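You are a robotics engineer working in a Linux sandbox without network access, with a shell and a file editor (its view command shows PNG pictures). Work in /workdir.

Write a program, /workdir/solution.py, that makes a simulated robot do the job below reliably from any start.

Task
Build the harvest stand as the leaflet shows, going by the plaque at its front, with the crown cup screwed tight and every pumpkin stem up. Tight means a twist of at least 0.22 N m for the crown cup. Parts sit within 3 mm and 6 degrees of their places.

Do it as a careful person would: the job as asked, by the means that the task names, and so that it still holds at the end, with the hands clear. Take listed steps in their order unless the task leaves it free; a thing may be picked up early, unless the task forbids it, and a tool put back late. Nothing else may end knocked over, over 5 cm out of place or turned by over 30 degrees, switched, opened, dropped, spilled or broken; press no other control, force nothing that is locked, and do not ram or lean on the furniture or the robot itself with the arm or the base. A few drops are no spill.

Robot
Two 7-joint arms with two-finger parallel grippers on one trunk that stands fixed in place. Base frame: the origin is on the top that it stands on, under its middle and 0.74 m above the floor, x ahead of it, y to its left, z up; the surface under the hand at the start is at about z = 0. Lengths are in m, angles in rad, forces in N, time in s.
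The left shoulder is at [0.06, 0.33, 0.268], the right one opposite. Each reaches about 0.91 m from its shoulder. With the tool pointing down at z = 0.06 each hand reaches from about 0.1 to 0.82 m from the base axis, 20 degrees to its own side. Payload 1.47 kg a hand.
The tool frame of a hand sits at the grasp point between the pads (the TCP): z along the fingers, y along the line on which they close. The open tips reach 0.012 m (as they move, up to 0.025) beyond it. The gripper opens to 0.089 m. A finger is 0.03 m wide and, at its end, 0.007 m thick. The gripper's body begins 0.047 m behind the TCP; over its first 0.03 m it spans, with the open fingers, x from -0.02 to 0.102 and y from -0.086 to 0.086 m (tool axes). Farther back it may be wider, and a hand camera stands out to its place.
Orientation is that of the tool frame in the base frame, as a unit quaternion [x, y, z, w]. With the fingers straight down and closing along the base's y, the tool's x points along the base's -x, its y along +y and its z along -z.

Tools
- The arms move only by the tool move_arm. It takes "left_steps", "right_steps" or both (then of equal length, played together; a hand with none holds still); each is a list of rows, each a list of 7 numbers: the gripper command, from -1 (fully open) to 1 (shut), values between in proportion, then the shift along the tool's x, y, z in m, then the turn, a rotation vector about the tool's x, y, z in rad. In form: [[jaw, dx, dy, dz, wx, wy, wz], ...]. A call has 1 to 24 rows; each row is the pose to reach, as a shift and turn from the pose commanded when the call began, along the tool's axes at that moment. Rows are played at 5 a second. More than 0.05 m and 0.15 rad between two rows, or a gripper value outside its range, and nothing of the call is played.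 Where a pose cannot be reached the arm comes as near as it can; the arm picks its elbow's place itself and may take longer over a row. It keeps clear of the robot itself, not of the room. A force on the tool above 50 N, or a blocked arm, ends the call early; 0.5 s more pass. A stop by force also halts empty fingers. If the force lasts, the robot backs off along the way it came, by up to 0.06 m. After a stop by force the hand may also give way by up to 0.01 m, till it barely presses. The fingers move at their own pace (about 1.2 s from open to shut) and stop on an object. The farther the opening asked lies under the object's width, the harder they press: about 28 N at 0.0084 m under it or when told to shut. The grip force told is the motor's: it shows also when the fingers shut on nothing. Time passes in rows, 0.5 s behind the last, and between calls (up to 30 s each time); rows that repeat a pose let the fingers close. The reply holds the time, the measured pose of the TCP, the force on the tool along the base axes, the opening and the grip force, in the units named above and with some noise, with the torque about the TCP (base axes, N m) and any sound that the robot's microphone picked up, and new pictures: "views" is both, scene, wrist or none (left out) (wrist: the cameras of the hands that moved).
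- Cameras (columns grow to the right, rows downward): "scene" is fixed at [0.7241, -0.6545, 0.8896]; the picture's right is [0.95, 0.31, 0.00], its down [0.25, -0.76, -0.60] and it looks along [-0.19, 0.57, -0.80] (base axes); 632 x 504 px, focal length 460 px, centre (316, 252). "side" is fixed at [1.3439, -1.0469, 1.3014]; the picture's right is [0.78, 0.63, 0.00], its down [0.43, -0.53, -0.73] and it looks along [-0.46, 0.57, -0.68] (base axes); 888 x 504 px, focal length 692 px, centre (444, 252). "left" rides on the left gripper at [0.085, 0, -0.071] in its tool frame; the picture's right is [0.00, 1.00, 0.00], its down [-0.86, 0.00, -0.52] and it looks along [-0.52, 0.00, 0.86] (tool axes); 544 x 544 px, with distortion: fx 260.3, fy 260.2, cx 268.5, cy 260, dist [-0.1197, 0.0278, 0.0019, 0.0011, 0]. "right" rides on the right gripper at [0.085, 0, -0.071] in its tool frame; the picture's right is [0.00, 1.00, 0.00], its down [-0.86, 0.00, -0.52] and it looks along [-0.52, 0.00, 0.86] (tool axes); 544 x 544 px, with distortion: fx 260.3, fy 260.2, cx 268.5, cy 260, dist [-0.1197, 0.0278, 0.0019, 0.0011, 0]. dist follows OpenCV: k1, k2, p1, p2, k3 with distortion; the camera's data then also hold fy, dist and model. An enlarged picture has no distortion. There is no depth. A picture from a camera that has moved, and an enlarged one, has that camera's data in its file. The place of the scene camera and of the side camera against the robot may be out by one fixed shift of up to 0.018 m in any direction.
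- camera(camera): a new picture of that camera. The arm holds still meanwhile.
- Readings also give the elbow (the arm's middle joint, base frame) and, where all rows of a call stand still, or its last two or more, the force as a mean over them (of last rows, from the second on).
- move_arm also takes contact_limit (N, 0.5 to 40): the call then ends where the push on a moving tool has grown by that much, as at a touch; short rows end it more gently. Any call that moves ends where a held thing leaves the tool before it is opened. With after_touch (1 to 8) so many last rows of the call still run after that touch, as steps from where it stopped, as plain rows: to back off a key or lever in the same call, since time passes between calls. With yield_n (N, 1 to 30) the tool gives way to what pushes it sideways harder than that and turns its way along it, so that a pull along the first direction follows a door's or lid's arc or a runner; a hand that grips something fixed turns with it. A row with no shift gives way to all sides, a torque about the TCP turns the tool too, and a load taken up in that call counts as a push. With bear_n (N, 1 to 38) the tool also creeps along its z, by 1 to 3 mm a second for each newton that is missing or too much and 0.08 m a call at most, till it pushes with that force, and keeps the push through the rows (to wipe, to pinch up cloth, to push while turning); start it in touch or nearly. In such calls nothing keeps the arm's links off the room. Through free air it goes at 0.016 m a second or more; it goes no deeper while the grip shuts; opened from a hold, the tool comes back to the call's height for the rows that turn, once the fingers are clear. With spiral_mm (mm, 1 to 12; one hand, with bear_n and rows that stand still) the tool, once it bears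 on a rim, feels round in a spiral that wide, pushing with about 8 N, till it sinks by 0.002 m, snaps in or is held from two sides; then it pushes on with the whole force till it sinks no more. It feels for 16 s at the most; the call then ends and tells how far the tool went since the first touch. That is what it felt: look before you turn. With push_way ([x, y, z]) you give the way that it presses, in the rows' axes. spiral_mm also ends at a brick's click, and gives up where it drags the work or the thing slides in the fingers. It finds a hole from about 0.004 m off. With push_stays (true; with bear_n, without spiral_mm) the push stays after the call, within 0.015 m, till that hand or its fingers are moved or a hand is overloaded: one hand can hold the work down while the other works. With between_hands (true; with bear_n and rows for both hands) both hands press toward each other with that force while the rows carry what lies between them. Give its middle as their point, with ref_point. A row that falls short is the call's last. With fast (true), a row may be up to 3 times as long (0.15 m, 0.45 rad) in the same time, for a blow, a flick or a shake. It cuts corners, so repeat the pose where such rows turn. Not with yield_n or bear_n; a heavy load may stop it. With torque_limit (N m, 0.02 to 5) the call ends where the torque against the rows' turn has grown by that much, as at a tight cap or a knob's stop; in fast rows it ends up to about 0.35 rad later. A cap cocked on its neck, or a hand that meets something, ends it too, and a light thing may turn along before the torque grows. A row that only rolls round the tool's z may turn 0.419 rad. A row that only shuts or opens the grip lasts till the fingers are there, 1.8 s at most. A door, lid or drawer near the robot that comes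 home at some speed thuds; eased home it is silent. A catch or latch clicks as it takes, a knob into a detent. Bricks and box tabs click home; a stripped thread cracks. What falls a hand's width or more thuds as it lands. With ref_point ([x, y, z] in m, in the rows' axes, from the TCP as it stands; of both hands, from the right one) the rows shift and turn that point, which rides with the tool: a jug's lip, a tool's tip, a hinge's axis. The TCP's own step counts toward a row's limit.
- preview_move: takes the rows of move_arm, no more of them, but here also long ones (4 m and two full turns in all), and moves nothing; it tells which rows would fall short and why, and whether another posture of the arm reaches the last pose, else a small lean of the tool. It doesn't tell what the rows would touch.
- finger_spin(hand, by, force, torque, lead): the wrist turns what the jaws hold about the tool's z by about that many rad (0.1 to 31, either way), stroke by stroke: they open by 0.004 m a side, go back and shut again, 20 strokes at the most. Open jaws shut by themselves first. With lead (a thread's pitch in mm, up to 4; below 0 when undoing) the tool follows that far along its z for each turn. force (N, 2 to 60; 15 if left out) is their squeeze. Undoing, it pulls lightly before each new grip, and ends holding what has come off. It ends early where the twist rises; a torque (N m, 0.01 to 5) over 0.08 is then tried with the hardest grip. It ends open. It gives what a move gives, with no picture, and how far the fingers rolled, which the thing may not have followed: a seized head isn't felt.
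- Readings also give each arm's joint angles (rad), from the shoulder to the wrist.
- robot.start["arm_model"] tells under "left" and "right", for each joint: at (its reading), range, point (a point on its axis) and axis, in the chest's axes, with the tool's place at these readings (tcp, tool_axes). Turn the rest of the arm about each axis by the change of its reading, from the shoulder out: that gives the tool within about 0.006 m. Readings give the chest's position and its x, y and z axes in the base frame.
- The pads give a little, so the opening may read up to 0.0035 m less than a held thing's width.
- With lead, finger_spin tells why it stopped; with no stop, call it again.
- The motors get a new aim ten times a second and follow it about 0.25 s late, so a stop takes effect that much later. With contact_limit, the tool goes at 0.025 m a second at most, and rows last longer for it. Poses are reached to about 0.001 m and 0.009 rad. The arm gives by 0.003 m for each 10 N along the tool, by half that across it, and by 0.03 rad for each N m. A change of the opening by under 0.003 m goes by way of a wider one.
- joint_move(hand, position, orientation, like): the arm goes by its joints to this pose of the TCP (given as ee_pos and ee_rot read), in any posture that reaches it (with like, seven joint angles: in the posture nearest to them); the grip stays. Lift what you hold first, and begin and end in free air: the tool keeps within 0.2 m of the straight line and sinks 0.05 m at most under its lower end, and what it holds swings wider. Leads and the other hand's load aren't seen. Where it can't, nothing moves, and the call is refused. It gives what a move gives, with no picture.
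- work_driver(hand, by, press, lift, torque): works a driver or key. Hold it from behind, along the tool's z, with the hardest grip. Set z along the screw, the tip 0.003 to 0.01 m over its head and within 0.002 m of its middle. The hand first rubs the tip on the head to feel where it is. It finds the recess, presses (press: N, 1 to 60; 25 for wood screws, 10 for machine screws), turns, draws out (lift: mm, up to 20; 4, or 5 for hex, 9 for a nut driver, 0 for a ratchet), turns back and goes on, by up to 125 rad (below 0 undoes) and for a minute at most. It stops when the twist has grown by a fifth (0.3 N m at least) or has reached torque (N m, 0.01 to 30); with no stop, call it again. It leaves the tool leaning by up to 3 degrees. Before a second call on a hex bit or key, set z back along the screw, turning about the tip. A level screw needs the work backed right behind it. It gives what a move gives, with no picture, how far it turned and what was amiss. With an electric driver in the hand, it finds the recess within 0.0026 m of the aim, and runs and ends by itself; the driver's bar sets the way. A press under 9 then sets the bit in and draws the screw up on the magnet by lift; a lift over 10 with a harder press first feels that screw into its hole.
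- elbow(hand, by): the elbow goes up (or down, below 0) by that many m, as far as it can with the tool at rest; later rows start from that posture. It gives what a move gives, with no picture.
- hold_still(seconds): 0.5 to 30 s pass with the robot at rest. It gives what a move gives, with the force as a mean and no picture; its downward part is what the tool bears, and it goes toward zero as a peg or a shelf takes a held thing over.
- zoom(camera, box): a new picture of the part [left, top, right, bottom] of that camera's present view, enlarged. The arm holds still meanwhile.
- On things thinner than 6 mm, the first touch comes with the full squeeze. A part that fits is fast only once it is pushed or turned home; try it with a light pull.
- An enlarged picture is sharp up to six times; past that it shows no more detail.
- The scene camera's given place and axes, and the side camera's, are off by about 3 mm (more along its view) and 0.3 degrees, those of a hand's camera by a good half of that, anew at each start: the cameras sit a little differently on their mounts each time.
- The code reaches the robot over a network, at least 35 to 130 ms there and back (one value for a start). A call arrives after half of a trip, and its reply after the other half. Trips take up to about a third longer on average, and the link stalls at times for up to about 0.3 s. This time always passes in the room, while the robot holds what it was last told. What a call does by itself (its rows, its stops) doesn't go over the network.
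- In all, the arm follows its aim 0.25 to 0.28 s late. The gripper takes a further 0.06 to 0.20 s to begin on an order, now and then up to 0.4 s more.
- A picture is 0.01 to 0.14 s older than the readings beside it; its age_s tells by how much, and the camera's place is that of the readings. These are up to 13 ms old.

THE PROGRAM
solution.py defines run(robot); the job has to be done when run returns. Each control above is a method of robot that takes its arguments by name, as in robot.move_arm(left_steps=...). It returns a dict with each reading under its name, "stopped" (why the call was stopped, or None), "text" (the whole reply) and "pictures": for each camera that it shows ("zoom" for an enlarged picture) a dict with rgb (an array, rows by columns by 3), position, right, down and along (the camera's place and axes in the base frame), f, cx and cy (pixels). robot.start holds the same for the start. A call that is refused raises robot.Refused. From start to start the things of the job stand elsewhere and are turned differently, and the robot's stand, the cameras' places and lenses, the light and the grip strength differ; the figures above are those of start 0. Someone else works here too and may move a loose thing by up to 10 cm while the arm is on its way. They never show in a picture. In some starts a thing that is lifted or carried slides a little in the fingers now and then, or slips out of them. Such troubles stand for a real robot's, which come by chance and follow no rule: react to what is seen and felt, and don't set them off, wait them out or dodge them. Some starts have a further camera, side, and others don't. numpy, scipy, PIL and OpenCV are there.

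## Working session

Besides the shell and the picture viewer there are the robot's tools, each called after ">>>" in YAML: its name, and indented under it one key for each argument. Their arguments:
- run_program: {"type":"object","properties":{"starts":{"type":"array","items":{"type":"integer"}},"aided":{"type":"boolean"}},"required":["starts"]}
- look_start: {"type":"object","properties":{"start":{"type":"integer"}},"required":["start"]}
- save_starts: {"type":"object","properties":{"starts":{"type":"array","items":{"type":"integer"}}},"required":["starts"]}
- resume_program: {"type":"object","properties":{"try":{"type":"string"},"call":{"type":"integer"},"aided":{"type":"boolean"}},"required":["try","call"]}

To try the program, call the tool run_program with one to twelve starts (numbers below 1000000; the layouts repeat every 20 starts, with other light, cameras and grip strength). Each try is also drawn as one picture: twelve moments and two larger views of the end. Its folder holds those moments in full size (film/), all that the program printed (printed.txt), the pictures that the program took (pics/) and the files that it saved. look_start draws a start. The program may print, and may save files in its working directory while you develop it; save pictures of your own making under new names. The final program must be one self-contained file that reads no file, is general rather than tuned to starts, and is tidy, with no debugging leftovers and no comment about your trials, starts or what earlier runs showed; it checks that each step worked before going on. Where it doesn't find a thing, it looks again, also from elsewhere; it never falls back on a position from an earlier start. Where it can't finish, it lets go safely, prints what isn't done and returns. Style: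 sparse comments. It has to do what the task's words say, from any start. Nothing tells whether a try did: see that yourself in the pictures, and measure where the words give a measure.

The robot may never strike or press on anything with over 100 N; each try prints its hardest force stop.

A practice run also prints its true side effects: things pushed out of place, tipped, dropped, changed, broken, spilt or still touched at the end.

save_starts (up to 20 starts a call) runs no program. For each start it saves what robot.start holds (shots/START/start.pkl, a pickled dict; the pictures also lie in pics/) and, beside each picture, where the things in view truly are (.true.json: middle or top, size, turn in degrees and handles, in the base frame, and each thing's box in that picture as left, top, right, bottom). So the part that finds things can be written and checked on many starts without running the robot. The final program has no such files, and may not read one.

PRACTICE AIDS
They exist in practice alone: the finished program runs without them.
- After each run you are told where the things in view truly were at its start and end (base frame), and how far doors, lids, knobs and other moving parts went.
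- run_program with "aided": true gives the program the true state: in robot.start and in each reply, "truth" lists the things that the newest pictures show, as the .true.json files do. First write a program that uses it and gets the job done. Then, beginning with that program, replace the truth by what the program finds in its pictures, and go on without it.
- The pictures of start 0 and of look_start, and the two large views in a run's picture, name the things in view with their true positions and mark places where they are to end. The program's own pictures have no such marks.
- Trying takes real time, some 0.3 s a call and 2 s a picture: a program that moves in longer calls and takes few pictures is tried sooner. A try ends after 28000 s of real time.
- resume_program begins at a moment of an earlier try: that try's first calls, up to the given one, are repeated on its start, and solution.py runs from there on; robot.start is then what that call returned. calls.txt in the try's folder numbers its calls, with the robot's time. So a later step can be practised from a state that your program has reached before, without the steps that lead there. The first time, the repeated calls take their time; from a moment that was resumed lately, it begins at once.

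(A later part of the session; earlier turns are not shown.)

```bash
cd /workdir && cat src/1_geom.py src/2_kit.py src/3_view.py
```

```text
"""Builds the harvest stand of the leaflet, working from the hand cameras."""
from contextlib import suppress
from copy import copy
from dataclasses import dataclass, replace
from functools import cache, cached_property
from itertools import product

import cv2
import numpy as np
from scipy.ndimage import gaussian_filter1d, grey_dilation, maximum_filter1d
from scipy.optimize import least_squares
from scipy.spatial.transform import Rotation

PI = np.pi
UP = np.array([0.0, 0.0, 1.0])


# ---------------------------------------------------------------- geometry

def pose(position, rotvec=(0, 0, 0)):
    T = np.eye(4)
    T[:3, :3] = cv2.Rodrigues(np.array(rotvec, float))[0]
    T[:3, 3] = position
    return T


def upright(x, y, z, yaw=0.0):
    return pose([x, y, z], [0, 0, yaw])


def hand_pose(position, yaw, tilt=0.0):
    """Fingers down, camera towards yaw; a positive tilt leans the wrist away from the camera."""
    return pose(position, [0, 0, yaw]) @ np.diag([1.0, -1, -1, 1]) @ pose([0, 0, 0], [0, tilt, 0])


def hand_angles(T):
    return np.arctan2(T[0, 1], -T[1, 1]), np.arctan2(T[2, 0], -T[2, 2])


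def about(point, rotvec):
    return pose(point, rotvec) @ pose(-point)


def raised(T, dz):
    return pose([0, 0, dz]) @ T


def apply(T, points):
    return np.asarray(points) @ T[:3, :3].T + T[:3, 3]


def inverse(T):
    return np.linalg.inv(T)


def yaw_of(T):
    return np.arctan2(T[1, 0], T[0, 0])


def turn_of(T):
    return Rotation.from_matrix(T[:3, :3]).as_rotvec()


def wrap(angle, period=2 * PI):
    return (angle + period / 2) % period - period / 2


def heading(angle):
    return np.stack([np.cos(angle), np.sin(angle), 0 * angle], -1)


def norm(v):
    return np.linalg.norm(v, axis=-1)


def unit(v):
    return v / np.maximum(norm(v), 1e-12)[..., None]


def circle(r, z, n=48):
    return r * heading(np.arange(n) * 2 * PI / n) + z * UP


def square(half, z):
    return np.array([[half, half, z], [-half, half, z], [-half, -half, z], [half, -half, z]])


def lathe(*profile):
    return np.vstack([circle(r, z) for r, z in profile])


def prism(half, z0, z1):
    return np.vstack([square(half, z0), square(half, z1)])


def between(A, B, n):
    """n poses leading from A (left out) to B."""
    turn = turn_of(inverse(A) @ B)
    return [pose(s * (B[:3, 3] - A[:3, 3])) @ A @ pose([0, 0, 0], s * turn)
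            for s in np.arange(1, n + 1) / n]


# ---------------------------------------------------------------- the kit

MAT_TOP = 0.008
BASE_TOP = 0.024
POST_TOP, STUD_TOP = 0.1911, 0.206
BORE = 0.00875
LEANS = (0.0, -0.13, -0.26, 0.17, 0.33, 0.48)


@dataclass(frozen=True, eq=False)
class Kind:
    """A part's shape, in a frame at the middle of its foot."""
    name: str
    radius: float
    height: float
    solids: tuple          # convex pieces, as vertices
    skin: str = "grey"     # the colour that it has from all sides
    rims: tuple = ()       # closed edges that show from above
    soles: tuple = ()      # and from below
    rings: tuple = ()      # brass rings: bearing, distance, mean radius
    ring_wall: float = 0.0
    ring_height: float = 0.0
    marks: tuple = ()      # colours and points that have them when it stands, the main colour first
    crest: tuple = ()      # such marks that tell its top from its bottom
    crest_from: float = 0.2  # least cosine between its axis and a view that shows the crest
    ribs: tuple = ()       # meridians along which creases may run
    floor: float = 0.0     # height at which other parts stand on or in it
    width: float = 0.0     # between the pads
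    pinch: float = 0.0     # height at which the pads hold it
    tilts: tuple = LEANS   # leans of the hand that suit it
    grain: float = 0.001   # how far its true outline may stray from this shape
    doubt: float = 0.38    # the rating that other things may get when they are taken for it
    is_square: bool = False

    @cached_property
    def hull(self):
        return np.vstack([*self.solids, circle(self.radius, 0)] if self.rings else self.solids)

    @cached_property
    def middle(self):
        return self.hull[:, 2].max() / 2 * UP

    @property
    def least_match(self):
        """The share of its outline that has to match; a crest that shows is evidence by itself."""
        return 0.3 if self.crest else 0.45


def pumpkin(name, skin, stem_colour, radius, bulge, height, stem, pinch, marks):
    def profile(angles, sink):
        return zip(radius - bulge + (bulge - sink) * np.cos(angles), height / 2 + (height / 2 - sink) * np.sin(angles))

    ribs = np.stack([circle(r, z) for r, z in profile(np.linspace(-1.75, 1.75, 15), 0.0015)], 1)
    crest = ((stem_colour, circle(0.004, height - 0.001, 8)), (skin, circle(0.013, height - 0.001, 12)))
    return Kind(name, radius, height + stem, (lathe(*profile(np.linspace(-PI / 2, PI / 2, 13), 0.0)),), skin,
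                marks=marks, crest=crest, ribs=tuple(ribs), width=2 * radius, pinch=pinch, grain=0.002)


def spacer(name, width, height, pinch, tilts):
    half = width / 2 - 0.0003
    return Kind(name, 0.707 * width, height, (prism(half, 0, height),), "brown",
                rims=(square(half, height), square(BORE, height)), soles=(square(half, 0), square(BORE, 0)),
                marks=(("wood", circle(width / 4 + 0.006, height, 12)), ("hole", circle(0.005, height, 8))),
                width=width, pinch=pinch, tilts=tilts, doubt=0.62, is_square=True)


BASE = Kind("stand base", 0.119, BASE_TOP,
            (prism(0.00775, BASE_TOP, POST_TOP), lathe((0.00375, POST_TOP), (0.00375, 0.2052), (0.003, STUD_TOP))),
            rims=(circle(0.003, STUD_TOP),), floor=BASE_TOP, ring_wall=0.00245, ring_height=0.0056,
            rings=tuple((k * PI / 3, 0.085, 0.02195 if k % 2 else 0.02895) for k in range(6)))
POT = Kind("thumb pot", 0.026, 0.046,
           (lathe((0.0175, 0), (0.025, 0.0385)), lathe((0.026, 0.0385), (0.026, 0.045), (0.025, 0.046))),
           rims=(circle(0.0225, 0.046),), soles=(circle(0.0175, 0),), floor=0.005, width=0.052, pinch=0.040, doubt=0.6,
           marks=(("pale", circle(0.024, 0.045, 12)), ("grey", circle(0.007, 0.042, 8)),
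                  ("grey", circle(0.002, 0.042, 4))))
PLUG = Kind("thyme plug", 0.021, 0.081, (lathe((0.0135, 0), (0.0147, 0.002), (0.0206, 0.0438)),), "dark",
            rims=(circle(0.0179, 0.0475), circle(0.0206, 0.0438)), width=0.0412, pinch=0.048,
            marks=(("green", circle(0.009, 0.072, 12)),), crest=(("green", circle(0.011, 0.068, 24)),), crest_from=-0.6)
WHITE = pumpkin("white pumpkin", "grey", "stem", 0.026, 0.0145, 0.0368, 0.006, 0.022,
                (("pale", circle(0.018, 0.028, 12)), ("stem", circle(0.002, 0.040, 4))))
LONG = spacer("long spacer", 0.036, 0.095, 0.081, (0.7,))
DECK = Kind("round deck", 0.082, 0.012, (prism(0.0137, 0.008, 0.024),),
            rims=(square(0.0137, 0.024), square(BORE, 0.024)), floor=0.008, ring_wall=0.002, ring_height=0.0047,
            rings=tuple((k * PI / 2, 0.0545, 0.0247) for k in range(4)),
            width=0.028, pinch=0.0225, tilts=(0.5,), doubt=0.5, is_square=True)
CUP = Kind("candle cup", 0.0225, 0.022,
           (lathe((0.020, 0), (0.0223, 0.0036), (0.0223, 0.0205), (0.0213, 0.022)),), "yellow",
           rims=(circle(0.0167, 0.022), circle(0.0213, 0.022)), floor=0.004, width=0.045, pinch=0.020, doubt=0.52,
           marks=(("yellow", circle(0.0195, 0.021, 16)),))
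CANDLE = Kind("candle", 0.015, 0.046,
              (lathe((0.0135, 0), (0.015, 0.0015), (0.015, 0.044), (0.0135, 0.046)),), "yellow",
              rims=(circle(0.0135, 0.046),), soles=(circle(0.0135, 0),), width=0.030, pinch=0.036, doubt=0.48,
              marks=(("yellow", circle(0.011, 0.015, 8)), ("wax", circle(0.010, 0.045, 8))),
              crest=(("thin", np.outer((0.050, 0.0515, 0.053), UP)),), crest_from=-0.15)
ORANGE = pumpkin("orange pumpkin", "orange", "not orange", 0.0218, 0.0098, 0.0307, 0.009, 0.023,
                 (("orange", circle(0.016, 0.020, 16)),))
SHORT = spacer("short spacer", 0.028, 0.050, 0.044, (0.0, 0.25, 0.5, 0.7))
CROWN = Kind("crown cup", 0.0275, 0.031,
             (lathe((0.0133, 0), (0.0133, 0.015)), lathe((0.022, 0.015), (0.0271, 0.0205), (0.0271, 0.030))), "yellow",
             rims=(circle(0.0243, 0.031),), soles=(circle(0.0133, 0),), floor=0.0205, width=0.055, pinch=0.026,
             tilts=(0.0, 0.25, 0.5), doubt=0.48,
             marks=(("yellow", np.vstack([circle(0.025, 0.029, 16), circle(0.01, 0.029, 4)])),))
ON_POST = (LONG, DECK, SHORT, CROWN)
KIT = {DECK: 1, POT: 3, PLUG: 3, WHITE: 3, ORANGE: 3, CANDLE: 2, CROWN: 1, CUP: 2, LONG: 1, SHORT: 1}


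# ---------------------------------------------------------------- pictures

PLATE_CAST = (0.11, 0.09)
UNSEEN = 0.45
NARROWING = (0.006, 0.004, 0.003, 0.002, 0.001, 0.0006, 0.0004)
IN_PLACE = np.zeros((1, 3))
OPPONENT = np.array([[0.35, 0.45, 0.2], [1.5, -1.5, 0], [0, 1.5, -1.5]], np.float32).T


class View:
    """One picture with its camera. For a hand camera, arm supplies the corrections that are known."""

    def __init__(self, picture, arm=None):
        self.rgb = picture["rgb"].astype(np.float32)
        self.focal = float(picture["f"]), float(picture.get("fy", picture["f"]))
        self.centre = float(picture["cx"]), float(picture["cy"])
        self.dist = picture.get("dist")
        axes = np.array([picture["right"], picture["down"], picture["along"]]).T
        self.nominal = pose(picture["position"], Rotation.from_matrix(axes).as_rotvec())
        self.mount, self.cast, self.tool, self.gap = np.eye(4), PLATE_CAST, None, 0.0
        self.hiders, self.fields = [], {}
        if arm:
            self.nominal[:3, 3] -= arm.camera_shift
            self.mount, self.cast, self.gap = arm.mount, arm.cast, arm.gap
            self.tool = self.nominal @ inverse(arm.camera)

    @property
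    def frame(self):
        return self.nominal @ self.mount

    @property
    def eye(self):
        return self.frame[:3, 3]

    def project(self, points, frame=None):
        return self.through_lens(*np.moveaxis(apply(inverse(self.frame if frame is None else frame), points), -1, 0))

    def project_shifted(self, points, shifts):
        """Pixels of all the points (columns) at all the shifts (rows)."""
        points, shifts = apply(inverse(self.frame), points).T, (shifts @ self.frame[:3, :3]).T
        return self.through_lens(*points.astype(np.float32, "C")[:, None] + shifts.astype(np.float32, "C")[..., None])

    def through_lens(self, x, y, z):
        depth = np.maximum(z, 1e-3)
        x, y = np.clip(x / depth, -4, 4), np.clip(y / depth, -4, 4)
        if self.dist is not None:
            k1, k2, p1, p2, k3 = self.dist
            r = x * x + y * y
            gain = 1 + r * (k1 + r * (k2 + r * k3))
            x, y = (x * gain + 2 * p1 * x * y + p2 * (r + 2 * x * x),
                    y * gain + p1 * (r + 2 * y * y) + 2 * p2 * x * y)
        return np.stack([x * self.focal[0] + self.centre[0], y * self.focal[1] + self.centre[1]], -1)

    def scale(self, point):
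        """Pixels per metre near a point."""
        return self.focal[0] / max(apply(inverse(self.frame), point)[2], 0.03)

    @property
    def table_scale(self):
        return self.scale(self.eye * [1, 1, 0] + 0.04 * UP)

    def sample(self, pixels, image=None):
        image = self.rgb if image is None else image
        flat = pixels.reshape(-1, 2).astype(np.float32)
        rows = np.pad(flat, ((0, -len(flat) % 1024 + 1024), (0, 0))).reshape(-1, 1024, 2)
        values = cv2.remap(image, rows, None, cv2.INTER_LINEAR, borderMode=cv2.BORDER_REPLICATE)
        values = values.reshape((-1,) + image.shape[2:])[:len(flat)]
        return values.reshape(pixels.shape[:-1] + image.shape[2:])

    @cached_property
    def colours(self):
        """How much each pixel is of each colour, judged against the cast of the base plate."""
        logs = np.log(cv2.GaussianBlur(self.rgb, (0, 0), 0.8) + 8)
        red = logs[..., 0] - logs[..., 1] - float(self.cast[0])
        warm = logs[..., 1] - logs[..., 2] - float(self.cast[1])
        size = int(0.035 * self.table_scale) | 1
        light = logs[..., 1] - cv2.blur(logs[..., 1], (4 * size, 4 * size))
        dip = cv2.morphologyEx(logs[..., 1], cv2.MORPH_CLOSE, np.ones((size, size))) - logs[..., 1]
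        levels = (45 * logs).astype(np.uint8)
        thin = cv2.absdiff(levels, cv2.medianBlur(levels, size // 9 + 2 | 1)).max(-1)
        thin = cv2.dilate(thin, np.ones((size // 18 + 1 | 1,) * 2)).astype(np.float32)
        grey = ramp(warm + red, 0.26, 0.12) * ramp(red, -0.2, -0.12)
        yellow = ramp(warm, 0.33, 0.5) * ramp(red, -0.1, -0.02) * ramp(red, 0.38, 0.28)
        orange = ramp(warm, 0.35, 0.5) * ramp(red, 0.25, 0.35)
        return {"grey": grey, "pale": grey * ramp(light, -0.1, 0.2), "dark": ramp(light, -0.1, -0.4),
                "stem": ramp(warm, 0.12, 0.28) * ramp(warm, 0.7, 0.58) * ramp(red, 0.32, 0.22),
                "yellow": yellow, "wax": yellow * ramp(light, -0.1, 0.25), "thin": ramp(thin, 3, 8),
                "brass": ramp(warm, 0.5, 0.6), "green": ramp(warm, 0.25, 0.4) * ramp(red, -0.02, -0.1),
                "orange": orange, "not orange": 1 - orange, "brown": ramp(red, 0.02, 0.1) * (1 - yellow) * (1 - orange),
                "wood": ramp(warm, 0.0, 0.08) * ramp(warm, 0.52, 0.42) * ramp(light, -0.5, -0.2),
                "hole": ramp(dip, 0.25, 0.7) * ramp(light, -0.2, -0.6)}

    def edge_field(self, width, off_brass):
        """For each pixel, how clear an edge of that width runs there, times cosine and sine of twice its direction."""
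        if (width, off_brass) not in self.fields:
            soft = cv2.GaussianBlur(self.rgb, (0, 0), width) @ OPPONENT
            gain = width / 8 / (soft[..., :1] + 30)
            x, y = cv2.Sobel(soft, -1, 1, 0) * gain, cv2.Sobel(soft, -1, 0, 1) * gain
            xx, yy, xy = (x * x).sum(-1), (y * y).sum(-1), (x * y).sum(-1)
            strength = np.sqrt(xx + yy) + 1e-6
            weight = 1 / (strength * (strength + 0.02))
            if off_brass:
                weight *= 1 - cv2.dilate(self.colours["brass"], np.ones((int(0.003 * self.table_scale) + 3 | 1,) * 2))
            self.fields[width, off_brass] = np.stack([xx - yy, 2 * xy], -1) * weight[..., None]
        return self.fields[width, off_brass]

    def shows(self, points, hiders=()):
        """Which points lie in the picture and behind neither the hand nor one of the hiders (upright cylinders)."""
        points = np.asarray(points)
        pixels = self.project(points)
        seen = np.all((pixels > 3) & (pixels < np.array(self.rgb.shape[1::-1]) - 4), -1)
        if self.tool is not None:
            to_tool = inverse(self.tool)
            eye = apply(to_tool, self.eye)
            rays = apply(to_tool, points) - eye + 1e-9
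            enter, leave = 0.0, 1.0
            for (low, high), ray in zip((gripper_boxes(self.gap) - eye).T, np.moveaxis(rays, -1, 0)[..., None]):
                a, b = low / ray, high / ray
< truncated lines 327-455 >
...owness(colours[brass]), 2, axis=1, order=1)
    before, peak, after = strength[:, :-2], strength[:, 1:-1], strength[:, 2:]
    merit = np.sqrt(np.maximum(peak, 0)) * np.exp(-0.5 * (steps[1:-1] / reach) ** 2)
    merit *= (peak > before) & (peak >= after)
    k = np.arange(len(pixels)), merit.argmax(1)
    nudge = 0.25 * (after[k] - before[k]) / np.maximum(2 * peak[k] - before[k] - after[k], 1e-9)
    weight = np.clip((peak[k] - 0.004) / 0.012, 0, 1) * (merit[k] > 0)
    return steps[1:-1][k[1]] + np.clip(nudge, -0.25, 0.25), weight


def fit(views, kind, T, freedoms, reaches=(0.003, 0.002, 0.001, 0.001), mount_spread=None):
    """Pulls a part's outline onto the pictures' edges.

    freedoms are rows of shift and turn in the part's frame, each as long as its likely error.
    With mount_spread the camera's seat is fitted as well. Gives the pose and the share of the outline that matches.
    """
    freedoms = np.array(freedoms, float)
    n = len(freedoms)
    x = np.zeros(n if mount_spread is None else n + 6)

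    def part_at(x):
        twist = x[:n] @ freedoms
        return T @ pose(twist[:3], twist[3:])

    def mount_at(x, view):
        return view.mount if mount_spread is None else pose(*(x[n:] * mount_spread).reshape(2, 3))

    def pixels_at(x, view, points):
        return view.project(apply(part_at(x), points), view.nominal @ mount_at(x, view))

    match = 0.0
    for reach in reaches:
        rows = []
        for view in views:
            points, normals, brass = outline(view, kind, part_at(x))
            if len(points) < 10:
                return T, 0.0
            pixels = pixels_at(x, view, points)
            window = max(reach * view.scale(apply(part_at(x), points.mean(0))), 2.0)
            offset, weight = nearest_edges(view, pixels, normals, brass, window)
            slopes = [np.sum((pixels_at(x + d, view, points) - pixels) * normals, 1) / 0.01
                      for d in 0.01 * np.eye(len(x))]
            rows.append((np.array(slopes).T * 3 / window, offset * 3 / window, weight))
        J, offset, weight = (np.concatenate(r) for r in zip(*rows))
        step = np.zeros(len(x))
        for _ in range(8):
            w = 0.3 * weight / (1 + (offset - J @ step) ** 2)
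            step = np.linalg.solve((J.T * w) @ J + np.eye(len(x)), (J.T * w) @ offset - x)
        x = x + step
        match = float(np.mean(weight * (np.abs(offset - J @ step) < 1.5)))
        for view in views:
            view.mount = mount_at(x, view)
    return part_at(x), match


def doubled(directions):
    x, y = np.moveaxis(directions, -1, 0)
    return np.stack([x * x - y * y, 2 * x * y], -1).astype(np.float32)


def creasing(view, field, ribs, shifts):
    """How clearly creases run along some of a pumpkin's meridians, for each of the shifts."""
    outward = unit(np.cross(np.gradient(ribs, axis=0), np.gradient(ribs, axis=1)))
    seen = (np.sum(outward * unit(view.eye - ribs), -1) > 0.4) & view.shows(ribs)
    across = -doubled(unit(np.gradient(view.project(ribs), axis=1)))[seen]
    edges = np.sum(view.sample(view.project_shifted(ribs[seen], shifts), field) * across, -1)
    along_ribs = edges @ np.eye(len(ribs), dtype=np.float32)[np.nonzero(seen)[0]] / 8
    return np.cbrt(np.mean(np.maximum(along_ribs, 0) ** 3, 1)) / 0.35


def cresting(view, kind, T, shifts):
    """How clearly the stem, wick or leaves show on top of a part at T, for each of the shifts."""
    crest = [(colour, apply(T, points)) for colour, points in kind.crest]
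    if any(unit(view.eye - points[0]) @ T[:3, 2] < kind.crest_from or view.shows(points).mean() < 0.7
           for _, points in crest):
        return np.full(len(shifts), UNSEEN)
    score = np.ones(len(shifts))
    for colour, points in crest:
        score *= view.sample(view.project_shifted(points, shifts), view.colours[colour]).mean(1)
    return score


def likeness(view, kind, T, shifts, grain):
    """How well the picture fits the part at T, for each of the shifts; the more of its edges show, the better."""
    spacing = max(0.002, 2.5 * grain)
    points, normals, _ = outline(view, kind, T, spacing)
    if len(points) < 10:
        return np.zeros(len(shifts))
    field = view.edge_field(max(round(2 * grain * view.scale(T[:3, 3])) / 2, 1.0), kind in (POT, WHITE))
    edges = view.sample(view.project_shifted(apply(T, points), shifts), field)
    usual = (2 * PI * kind.radius + kind.height) * (1 + 0.3 * len(kind.rims)) / spacing
    score = edges.reshape(len(shifts), -1) @ doubled(normals).ravel() / np.sqrt(len(points) * usual)
    if kind.ribs:
        score *= creasing(view, field, apply(T, kind.ribs), shifts)
    return score * (0.4 + 0.6 * cresting(view, kind, T, shifts))


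def best_first(found):
    return sorted(found, key=lambda result: -result[0])


def sweep(views, kind, poses, shifts, grain=0.0004):
    """Each pose at the shift where it looks most like the pictures, as (score, pose), the best first."""
    found = []
    for T in poses:
        scores = np.mean([likeness(view, kind, T, shifts, grain) for view in views], 0)
        scores *= shifts[:, 2] + apply(T, kind.hull)[:, 2].min() > -0.002 - 2 * grain
        found.append((float(scores.max()), pose(shifts[scores.argmax()]) @ T))
    return best_first(found)


def on_table(kind):
    freedoms = np.diag([0.01, 0.01, 0, 0, 0, 0.2])
    return freedoms[[0, 1, 5] if kind.is_square or kind.rings else [0, 1]]


def level_shifts(reach, step):
    return ground_grid([0, 0], reach, step, 0.0).reshape(-1, 3)


def cube_shifts(n, step):
    return np.array(list(product(np.arange(-n, n + 1) * step, repeat=3)))


def pinpoint(views, kind, T, reach=0.009):
    """The exact pose of a part within reach of T, and the share of its edges that match, if its top is up."""
    if kind.rings:
        return fit(views, kind, T, on_table(kind), np.geomspace(reach / 3, 0.001, 5))
    _, T = sweep(views, kind, [T], level_shifts(reach, 0.0006))[0]
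    T, match = fit(views, kind, T, on_table(kind), (kind.grain,) * 3)
    return T, match * (np.mean([cresting(view, kind, T, IN_PLACE) for view in views]) > 0.9 * UNSEEN)


def lean_by_bore(view, kind, T):
    """Pivots a spacer about its top until the far end of its bore lies where the picture shows it."""
    bore = replace(kind, solids=(), rims=kind.rims[1:])
    poses = [T @ about(kind.height * UP, [0, pivot, 0]) for pivot in np.arange(-0.13, 0.13, 0.002)]
    return max(poses, key=lambda P: likeness(view, bore, P, IN_PLACE, 0.0004)[0])


def find_held(view, kind, T):
    """Likewise for a part that may have slid or pivoted between fingers that close along its y."""
    ray = unit(apply(inverse(T), view.eye) - kind.height / 2 * UP) * [1, 0, 1]
    across = np.cross(ray, [0, 1, 0])
    freedoms = [[*0.004 * across, 0, 0, 0], [0, 0.001, 0, 0, 0, 0]]
    depths, pivots = [0.0], [0.0]
    if not kind.ribs:
        freedoms += [[*0.004 * ray, 0, 0, 0], [-0.1 * kind.pinch, 0, 0, 0, 0.1, 0]]
        depths, pivots = np.arange(-3, 4) * 0.002, np.arange(-2, 3) * 0.06
    if kind.is_square:
        freedoms += [[0, 0.01 * kind.pinch, 0, 0.01, 0, 0], [0, 0, 0, 0, 0, 0.01]]
    if kind.rings:
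        return fit([view], kind, T, freedoms)
    shifts = np.array([a * across + b * ray for a in np.arange(-14, 15) * 0.0007 for b in depths])
    poses = [T @ about(kind.pinch * UP, [0, pivot, 0]) for pivot in pivots]
    stayed = sweep([view], kind, [T], level_shifts(0.001, 0.0005))[0]
    slid = sweep([view], kind, poses, shifts @ T[:3, :3].T)[0]
    if stayed[0] > 0.8 * slid[0] and not kind.is_square:
        return fit([view], kind, stayed[1], 0.1 * on_table(kind), (kind.grain,) * 3)
    T, match = fit([view], kind, slid[1], freedoms, (kind.grain,) * 3)
    if kind.is_square and abs(ray[0]) < 2 * BORE / kind.height:
        return fit([view], kind, lean_by_bore(view, kind, T), freedoms, (kind.grain / 2,) * 3)
    return T, match


def colour_score(views, kind, feet):
    """How well the colours fit an upright part at each of these places."""
    total, count = 0.0, 0.0
    for view in views:
        middle = feet + kind.height / 2 * UP
        seen = view.shows(middle[..., None, :] + circle(kind.radius, 0, 4)).all(-1)
        score = 1.0
        for colour, points in kind.marks:
            score = score * view.sample(view.project(feet[..., None, :] + points), view.colours[colour]).mean(-1)
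        if not kind.is_square:
            around = circle(kind.radius + 0.006, 0, 12)
            beyond = (middle - view.eye) @ around.T > 0
            points = feet[..., None, :] + around + beyond[..., None] * kind.height * UP
            score = score * (1 - 0.8 * view.sample(view.project(points), view.colours[kind.marks[0][0]]).mean(-1))
        total, count = total + seen * score, count + seen
    return total / np.maximum(count, 1)


def find_upright(views, kind, centre, reach, z=MAT_TOP, most=5):
    """Upright parts of a kind near centre, as (score, pose), the best first."""
    if kind.rings:
        score, T = max((find_rings(view, kind, centre, reach, z) for view in views), key=lambda found: found[0])
        return [(score, fit(views, kind, T, on_table(kind))[0])] if score > 0.25 else []
    step = 0.003 if reach > 0.05 else 0.0015
    grid = ground_grid(centre, reach, step, z)
    scores = cv2.GaussianBlur(colour_score(views, kind, grid), (0, 0), 0.003 / step)
    found = []
    for _ in range(most):
        peak = np.unravel_index(scores.argmax(), scores.shape)
        if scores[peak] < 0.15:
            break
        foot = grid[peak]
        scores[norm(grid - foot) < 0.03] = 0
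        good = showing(views, foot + kind.middle)
        yaws = np.arange(4) * PI / 8 if kind.is_square else [0.0]
        fits = [fit(good, kind, upright(*foot, yaw), on_table(kind), (0.004, 0.003, 0.002, 0.002)) for yaw in yaws]
        T, match = max(fits, key=lambda result: result[1])
        found.append((float(np.sqrt(colour_score(good, kind, T[:3, 3]) * match)), T))
    return best_first(found)


def find_askew(views, kind, centre, reach):
    """The likeliest pose of a plate that may rest on other things, after the share of its edges that match."""
    tilts = [tilt for tilt in level_shifts(0.5, 0.25) if norm(tilt) < 0.6]
    found = []
    for view in views:
        guesses = best_first(find_rings(view, kind, centre, reach, z, tilt)
                             for tilt, z in product(tilts, MAT_TOP + np.arange(-1, 4) * 0.035))
        for _, T in guesses[:5]:
            for some in ([view], [view], showing(views, apply(T, 0.025 * UP))):
                T, match = fit(some, kind, T, np.diag([0.01, 0.01, 0.02, 0.15, 0.15, 0.1]), NARROWING[:5])
            found.append((match, T))
    return best_first(found)[0]


def attitudes(kind):
    """Ways in which a part may lie, with its middle at the origin."""
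    poses = []
    for tilt in np.arange(5 if kind.is_square else 9) * PI / 8:
        n = max(round((22 if kind.is_square else 16) * np.sin(tilt)), 1)
        tipped = pose([0, 0, 0], [0, tilt, 0])
        poses += [upright(0, 0, 0, k * 2 * PI / n) @ tipped @ upright(*-kind.middle, roll * PI / 6)
                  for k in range(n) for roll in range(3 if kind.is_square else 1)]
    return poses


def resting_places(views, kind, centre, reach, cylinders):
    """Points just above the table or the known parts, at which the pictures agree on a part's colour."""
    c = np.array(cylinders)
    points = np.vstack([level_shifts(reach, 0.004) + [*centre[:2], z] for z in np.arange(0.013, 0.25, 0.008)])
    beds = np.maximum(ceiling(points, c[c[:, 2] > 0.012], 0.02), 0.01)
    points = points[points[:, 2] < beds + 0.012 + max(kind.middle[2], 0.025)]
    near = norm(points[:, None, :2] - c[:, :2]) < c[:, 2] + 0.008
    points = points[~np.any(near & (points[:, 2:] > c[:, 3] - 0.008) & (points[:, 2:] < c[:, 4] + 0.008), 1)]
    votes = 0
    for view in views:
        skin = cv2.GaussianBlur(view.colours[kind.skin], (0, 0), 0.008 * view.scale(centre))
        votes += view.shows(points) * np.where(view.sample(view.project(points), skin) > 0.3, 1, -9)
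    return points[votes > 1]


def showing(views, point):
    return [view for view in views if view.shows(point)] or views


def spread_out(found, kind, each):
    """The best finds, so many at most for each place."""
    kept, middles = [], np.zeros((0, 3))
    for score, T in best_first(found):
        if np.sum(norm(middles - apply(T, kind.middle)) < 0.025) < each:
            kept.append((score, T))
            middles = np.vstack([middles, apply(T, kind.middle)])
    return kept


def rating(views, kind, T):
    """How well a part at T explains the edges of the pictures and the colour within them."""
    scores = []
    for view in showing(views, apply(T, kind.middle)):
        points = np.vstack([outline(view, kind, T)[0], kind.middle])
        inside = apply(T, kind.middle + np.multiply.outer((0.55, 0.85), points - kind.middle))
        skin = view.sample(view.project(inside), view.colours[kind.skin]).mean()
        scores.append(likeness(view, kind, T, IN_PLACE, 0.0005)[0] * ramp(skin, 0.2, 0.8))
    return float(np.sum(scores) / max(len(scores), 2.3))


def find_fallen(views, kind, places):
    """Parts of a kind that lie in any way with their middles near the places, as (score, pose), the best first."""
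    poses, found = attitudes(kind), []
    tiles = np.floor((places - places.min(0, initial=1))[:, :2] / 0.06) @ [1, 1000]
    for tile in np.unique(tiles):
        points = places[tiles == tile]
        there = pose(points.mean(0)) @ poses
        found += sweep(showing(views, points.mean(0)), kind, there, points - points.mean(0), 0.0015)
    for each, turn, step, grain in ((12, 0.2, 0.002, 0.001), (5, 0.1, 0.001, 0.0007), (2, 0.05, 0.0005, 0.0005)):
        turns = [about(kind.middle, way) for way in cube_shifts(1, turn) if kind.is_square or not way[2]]
        found = [sweep(showing(views, apply(T, kind.middle)), kind, T @ turns, cube_shifts(2, step), grain)[0]
                 for _, T in spread_out(found, kind, each)[:6 * each]]
    return spread_out([(rating(views, kind, T), T) for _, T in found], kind, 1)


def stereo_points(first, second):
    """Points above the table, from two pictures whose cameras stand side by side along x."""
    step = 0.0025
    grid = ground_grid(first.eye, 1.0, step, 0.0)
    flats = [view.sample(view.project(grid), np.sqrt(255 * view.rgb[..., 1])).astype(np.uint8)
             for view in (first, second)]
    matcher = cv2.StereoSGBM_create(-16, 96, 7, 400, 1600, disp12MaxDiff=1, uniquenessRatio=25,
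                                    speckleWindowSize=600, speckleRange=1)
    shift = matcher.compute(*flats) / 16 * step
    detail = cv2.blur(np.abs(cv2.Sobel(flats[0], cv2.CV_32F, 1, 0)), (7, 7))
    sure = (shift > 0) & (detail > 12)
    grid, shift = grid[sure], shift[sure, None]
    points = grid + shift / (shift + norm(second.eye - first.eye)) * (first.eye - grid)
    return points[first.shows(points) & second.shows(points)]
```

```bash
cd /workdir && cat src/4_arm.py src/5_plan.py
```

```text
# ---------------------------------------------------------------- the arms

OPEN = 0.089
HIGH = 0.34
PAD = 0.012
HOP = 6
CAMERA_SEAT = (0.085, 0.0, -0.071)
UPPER_ARM, FOREARM = 0.2977, 0.351


class Trouble(Exception):
    """Something did not work and may be tried again."""


class GiveUp(Exception):
    """The job cannot be finished."""


def persist(action, *arguments):
    for _ in range(3):
        with suppress(Trouble):
            return action(*arguments)
    return action(*arguments)


class Arm:
    def __init__(self, robot, readings, name):
        self.robot, self.readings, self.name = robot, readings, name
        self.side = 1 if name == "left" else -1
        self.model = {key: np.array(value) for key, value in robot.start["arm_model"][name].items()}
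        self.chest = pose(robot.start["chest position"])
        self.shoulder = apply(self.chest, self.model["point"][0])
        self.opening, self.loaded = OPEN, False
        self.room_behind = 0.0
        self.mishaps = []
        self.mount, self.cast = np.eye(4), PLATE_CAST
        given = View(robot.start["pictures"][name]).nominal
        self.camera = pose(CAMERA_SEAT, turn_of(inverse(self.tool) @ given))
        self.camera_shift = given[:3, 3] - apply(self.tool, CAMERA_SEAT)
        self.lens = View(robot.start["pictures"][name], self)

    def read(self, what):
        return np.array(self.readings[f"{self.name}_{what}"])

    @property
    def tool(self):
        return pose(self.read("ee_pos"), Rotation.from_quat(self.read("ee_rot")).as_rotvec())

    @property
    def gap(self):
        return float(self.read("finger_gap"))

    def call(self, control, **arguments):
        reply = getattr(self.robot, control)(**arguments)
        self.readings.update(reply)
        if self.loaded and self.gap < self.opening + 0.004:
            self.loaded = False
            raise Trouble(f"the {self.name} hand is empty")
        return reply

    def look(self, points=None):
        """A picture of the hand camera, enlarged on the given points if there are any."""
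        size = np.array(self.lens.rgb.shape[1::-1])
        pixels = np.array([0 * size, size]) if points is None else self.view_from(self.tool).project(points)
        pixels = np.clip(pixels, 0, size)
        half = max(np.ptp(pixels, axis=0).max() / 2, size.max() / 12)
        if half < 0.45 * size.min():
            middle = np.clip((pixels.min(0) + pixels.max(0)) / 2, half, size - half)
            box = np.r_[middle - half, middle + half].tolist()
            view = View(self.call("zoom", camera=self.name, box=box)["pictures"]["zoom"], self)
        else:
            view = View(self.call("camera", camera=self.name)["pictures"][self.name], self)
        self.readings[f"{self.name}_ee_pos"] = view.tool[:3, 3]
        self.readings[f"{self.name}_ee_rot"] = Rotation.from_rotvec(turn_of(view.tool)).as_quat()
        return view

    def view_from(self, T):
        """The camera as it would stand with the tool at T."""
        view = copy(self.lens)
        view.tool, view.nominal, view.mount, view.gap = T, T @ self.camera, self.mount, self.gap
        return view

    def rows(self, poses):
        jaw = float(np.clip(1 - 2 * self.opening / OPEN, -1, 1))
        steps = [inverse(self.tool) @ T for T in poses]
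        return {f"{self.name}_steps": [[jaw] + T[:3, 3].tolist() + turn_of(T).tolist() for T in steps]}

    def play(self, poses, **options):
        """Moves through the poses; gives the reason if that was cut short."""
        while poses:
            rows, last = [], self.tool
            while poses and len(rows) < 24:
                step = inverse(last) @ poses[0]
                n = int(max(norm(step[:3, 3]) / 0.048, norm(turn_of(step)) / 0.14)) + 1
                last = between(last, poses[0], n)[0]
                if norm(turn_of(inverse(self.tool) @ last)) > 1.8:
                    break
                rows.append(last)
                poses = poses[1:] if n == 1 else poses
            stopped = self.call("move_arm", **self.rows(rows), **options)["stopped"]
            if stopped:
                return stopped
        return None

    def bearing(self, position):
        return np.arctan2(position[1] - self.shoulder[1], position[0] - self.shoulder[0])

    def wrist(self, T):
        """The wrist's centre and its roll for a tool pose, with the elbow up."""
        axis = T[:3, 2]
        flange = T[:3, 3] - 0.247 * axis
        ahead = heading(self.bearing(flange)) - 0.4 * UP
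        ahead = unit(ahead - (ahead @ axis) * axis)
        return flange - 0.076 * ahead, np.arctan2(ahead @ T[:3, 1], ahead @ T[:3, 0])

    def strain(self, T):
        """Zero for an easy pose, above one where the arm is overstretched, overturned or leans far back."""
        centre, roll = self.wrist(T)
        span = centre - self.shoulder
        bend = (UPPER_ARM ** 2 + span @ span - FOREARM ** 2) / (2 * UPPER_ARM * norm(span))
        lean = np.arctan2(span[2], norm(span[:2])) + np.arccos(np.clip(bend, -1, 1)) + 0.177 - PI / 2
        return max(0, (norm(span) - 0.59) / 0.048, (0.22 - norm(span[:2])) / 0.05,
                   (abs(roll) - 2.4) / 0.45, (lean - 0.38 - self.room_behind) / 0.18)

    def crossing(self, A, B):
        """Level poses from under A to under B, HOP of them to a swing, rolling the wrist the way that it can."""
        a, b = ([self.bearing(T[:3, 3]), norm((T[:3, 3] - self.shoulder)[:2]), *hand_angles(T)] for T in (A, B))
        turn = self.wrist(B)[1] - self.wrist(A)[1] + b[0] - a[0]
        turn += wrap(b[2] - a[2] - turn)
        b[2] = a[2] + turn
        lean = max(abs(a[3]), abs(b[3]))
        swings = int(max(norm((B - A)[:2, 3]) / 0.22, abs(turn) * (0.3 + 1.5 * lean), abs(b[3] - a[3]) / 0.5)) + 1
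        return [hand_pose(self.shoulder * [1, 1, 0] + reach * heading(bearing), yaw, tilt)
                for bearing, reach, yaw, tilt in np.linspace(a, b, HOP * swings + 1)]

    def move(self, *poses, **options):
        """Moves through the poses and eases into the last."""
        last = poses[-1]
        back = ([self.tool, *poses][-2] - last)[:3, 3]
        easing = [pose(unit(back) * rest) @ last for rest in (0.012, 0.003) if norm(back) > 1.5 * rest]
        self.confirm(last, self.play([*poses[:-1], *easing, last, last], **options))

    def confirm(self, T, stopped):
        if norm((self.tool - T)[:3, 3]) > (0.003 if stopped else 0.01):
            raise self.mishap(T, f"was stopped: {stopped}" if stopped else "fell short")

    def mishap(self, T, what):
        """Notes a pose that is better avoided from now on."""
        self.mishaps.append(T)
        return Trouble(f"the {self.name} hand {what}")

    def settle(self, T, point, within):
        """Corrects the pose until a point of the tool frame stands right over its place."""
        for _ in range(6):
            if np.abs(apply(self.tool, point) - apply(T, point))[:2].max() < within:
                break
            self.move(T)

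    def set_opening(self, opening):
        self.opening, self.loaded = min(opening, OPEN), False
        self.play([self.tool] * 2)

    def grip(self, width, slack=0.0):
        self.set_opening(width - slack - 0.014)
        if not -0.008 - slack < self.gap - width < 0.004 + slack:
            raise self.mishap(self.tool, "did not get a hold")
        self.loaded = True

    def tool_at(self, joints):
        T = self.chest
        for point, axis, turn in zip(self.model["point"], self.model["axis"], joints - self.model["at"]):
            T = T @ about(point, turn * axis)
        return T @ pose(self.model["tcp"], Rotation.from_matrix(self.model["tool_axes"].T).as_rotvec())

    def swing(self, T):
        """Goes to T by the joints, ending with the elbow straight over the line from shoulder to wrist."""
        def miss(joints):
            error = inverse(T) @ self.tool_at(joints)
            return np.r_[error[:3, 3], 0.2 * turn_of(error), joints[2]]

        guess = [-self.side * self.bearing(T[:3, 3]), 0, 0, 1.8, 0, 1.3, self.side * self.wrist(T)[1]]
        try:
            reply = self.call("joint_move", hand=self.name, position=T[:3, 3].tolist(),
                              orientation=Rotation.from_matrix(T[:3, :3]).as_quat().tolist(),
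                              like=least_squares(miss, guess).x.tolist())
        except self.robot.Refused as refusal:
            raise self.mishap(T, f"found no way: {refusal}") from None
        self.confirm(T, reply["stopped"])


# ---------------------------------------------------------------- keeping clear

WRIST = circle(0.05, -0.05, 8)
MAST = (-0.03, 0.0, 0.07, 0.0, 1.0)


@dataclass(eq=False)
class Part:
    kind: Kind
    pose: np.ndarray
    support: "Part" = None

    @property
    def foot(self):
        return self.pose[:3, 3]

    @property
    def fallen(self):
        return self.pose[2, 2] < np.cos(0.18)

    def cylinders(self):
        """Upright cylinders (x, y, radius, bottom, top) that hold the part."""
        if self.fallen:
            heights = apply(self.pose, self.kind.hull)[:, 2]
            spine = apply(self.pose, np.outer(np.linspace(0.014, self.kind.height - 0.014, 4), UP))
            return [(x, y, self.kind.radius, heights.min(), heights.max()) for x, y, _ in spine]
        x, y, z = self.foot
        body = [(x, y, self.kind.radius, z, z + self.kind.height)]
        if self.kind is BASE:
            return body + [(x, y, 0.010, z, z + POST_TOP), (x, y, 0.004, z, z + STUD_TOP)]
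        return body + [(x, y, 0.018, z, z + 0.024)] * (self.kind is DECK)


def bounds(kind, T, margin=0.0):
    return apply(T, lathe((kind.radius + margin, -margin / 2), (kind.radius + margin, kind.height + margin / 2)))


@cache
def hand_points(gap):
    """Points over the hand, its camera and the wrist, in the tool frame."""
    boxes = [*gripper_boxes(gap),
             ([-0.030, -0.052, -0.11], [0.030, 0.052, -0.09]), ([-0.056, -0.020, -0.11], [-0.030, 0.020, -0.08]),
             ([0.074, -0.013, -0.09], [0.108, 0.013, -0.062]), ([0.045, -0.006, -0.10], [0.060, 0.006, -0.09])]
    clouds = [lathe((0.041, -0.13), (0.045, -0.17), (0.05, -0.21), (0.05, -0.28))[::3]]
    for low, high in boxes:
        axes = [np.linspace(a, b, int((b - a) / 0.025) + 2) for a, b in zip(low, high)]
        clouds.append(np.stack(np.meshgrid(*axes), -1).reshape(-1, 3))
    return np.vstack(clouds)


def clearance(points, cylinders):
    c = np.array(cylinders)
    aside = norm(points[:, None, :2] - c[:, :2]) - c[:, 2]
    return np.maximum(aside, points[:, 2:] - c[:, 4]).min()


def ceiling(points, cylinders, margin):
    c = np.array(cylinders)
    return ((norm(points[:, None, :2] - c[:, :2]) < c[:, 2] + margin) * c[:, 4]).max(1)


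class Clutter:
    """A height map of what stands about and is not of the kit, such as the leaflet."""
    STEP, CORNER, SIZE = 0.01, np.array([-0.4, -1.0]), 200

    def __init__(self, points, parts):
        points = points[(points[:, 2] > 0.03) & (points[:, 2] < 0.3)]
        for part in parts:
            points = points[norm((points - part.foot)[:, :2]) > part.kind.radius + 0.03]
        heights, counts = np.zeros((2, self.SIZE, self.SIZE))
        np.maximum.at(heights, self.cells(points), points[:, 2])
        np.add.at(counts, self.cells(points), 1)
        flanks = -2.5 * np.maximum(norm(ground_grid([0, 0], 0.12, self.STEP, 0.0)) - 0.025, 0)
        self.heights = grey_dilation(heights * (counts > 5), structure=flanks)

    def cells(self, points):
        return tuple(np.clip(np.round((points[:, :2] - self.CORNER) / self.STEP).astype(int), 0, self.SIZE - 1).T)

    def at(self, points):
        return self.heights[self.cells(points)]


def cheapest(options):
    return min(options, key=lambda option: option[0])


def grip_pose(kind, foot, yaw, tilt):
    return hand_pose(foot + (kind.pinch + 0.01 * abs(tilt)) * UP, yaw, tilt) @ pose([0, 0, -PAD])
```

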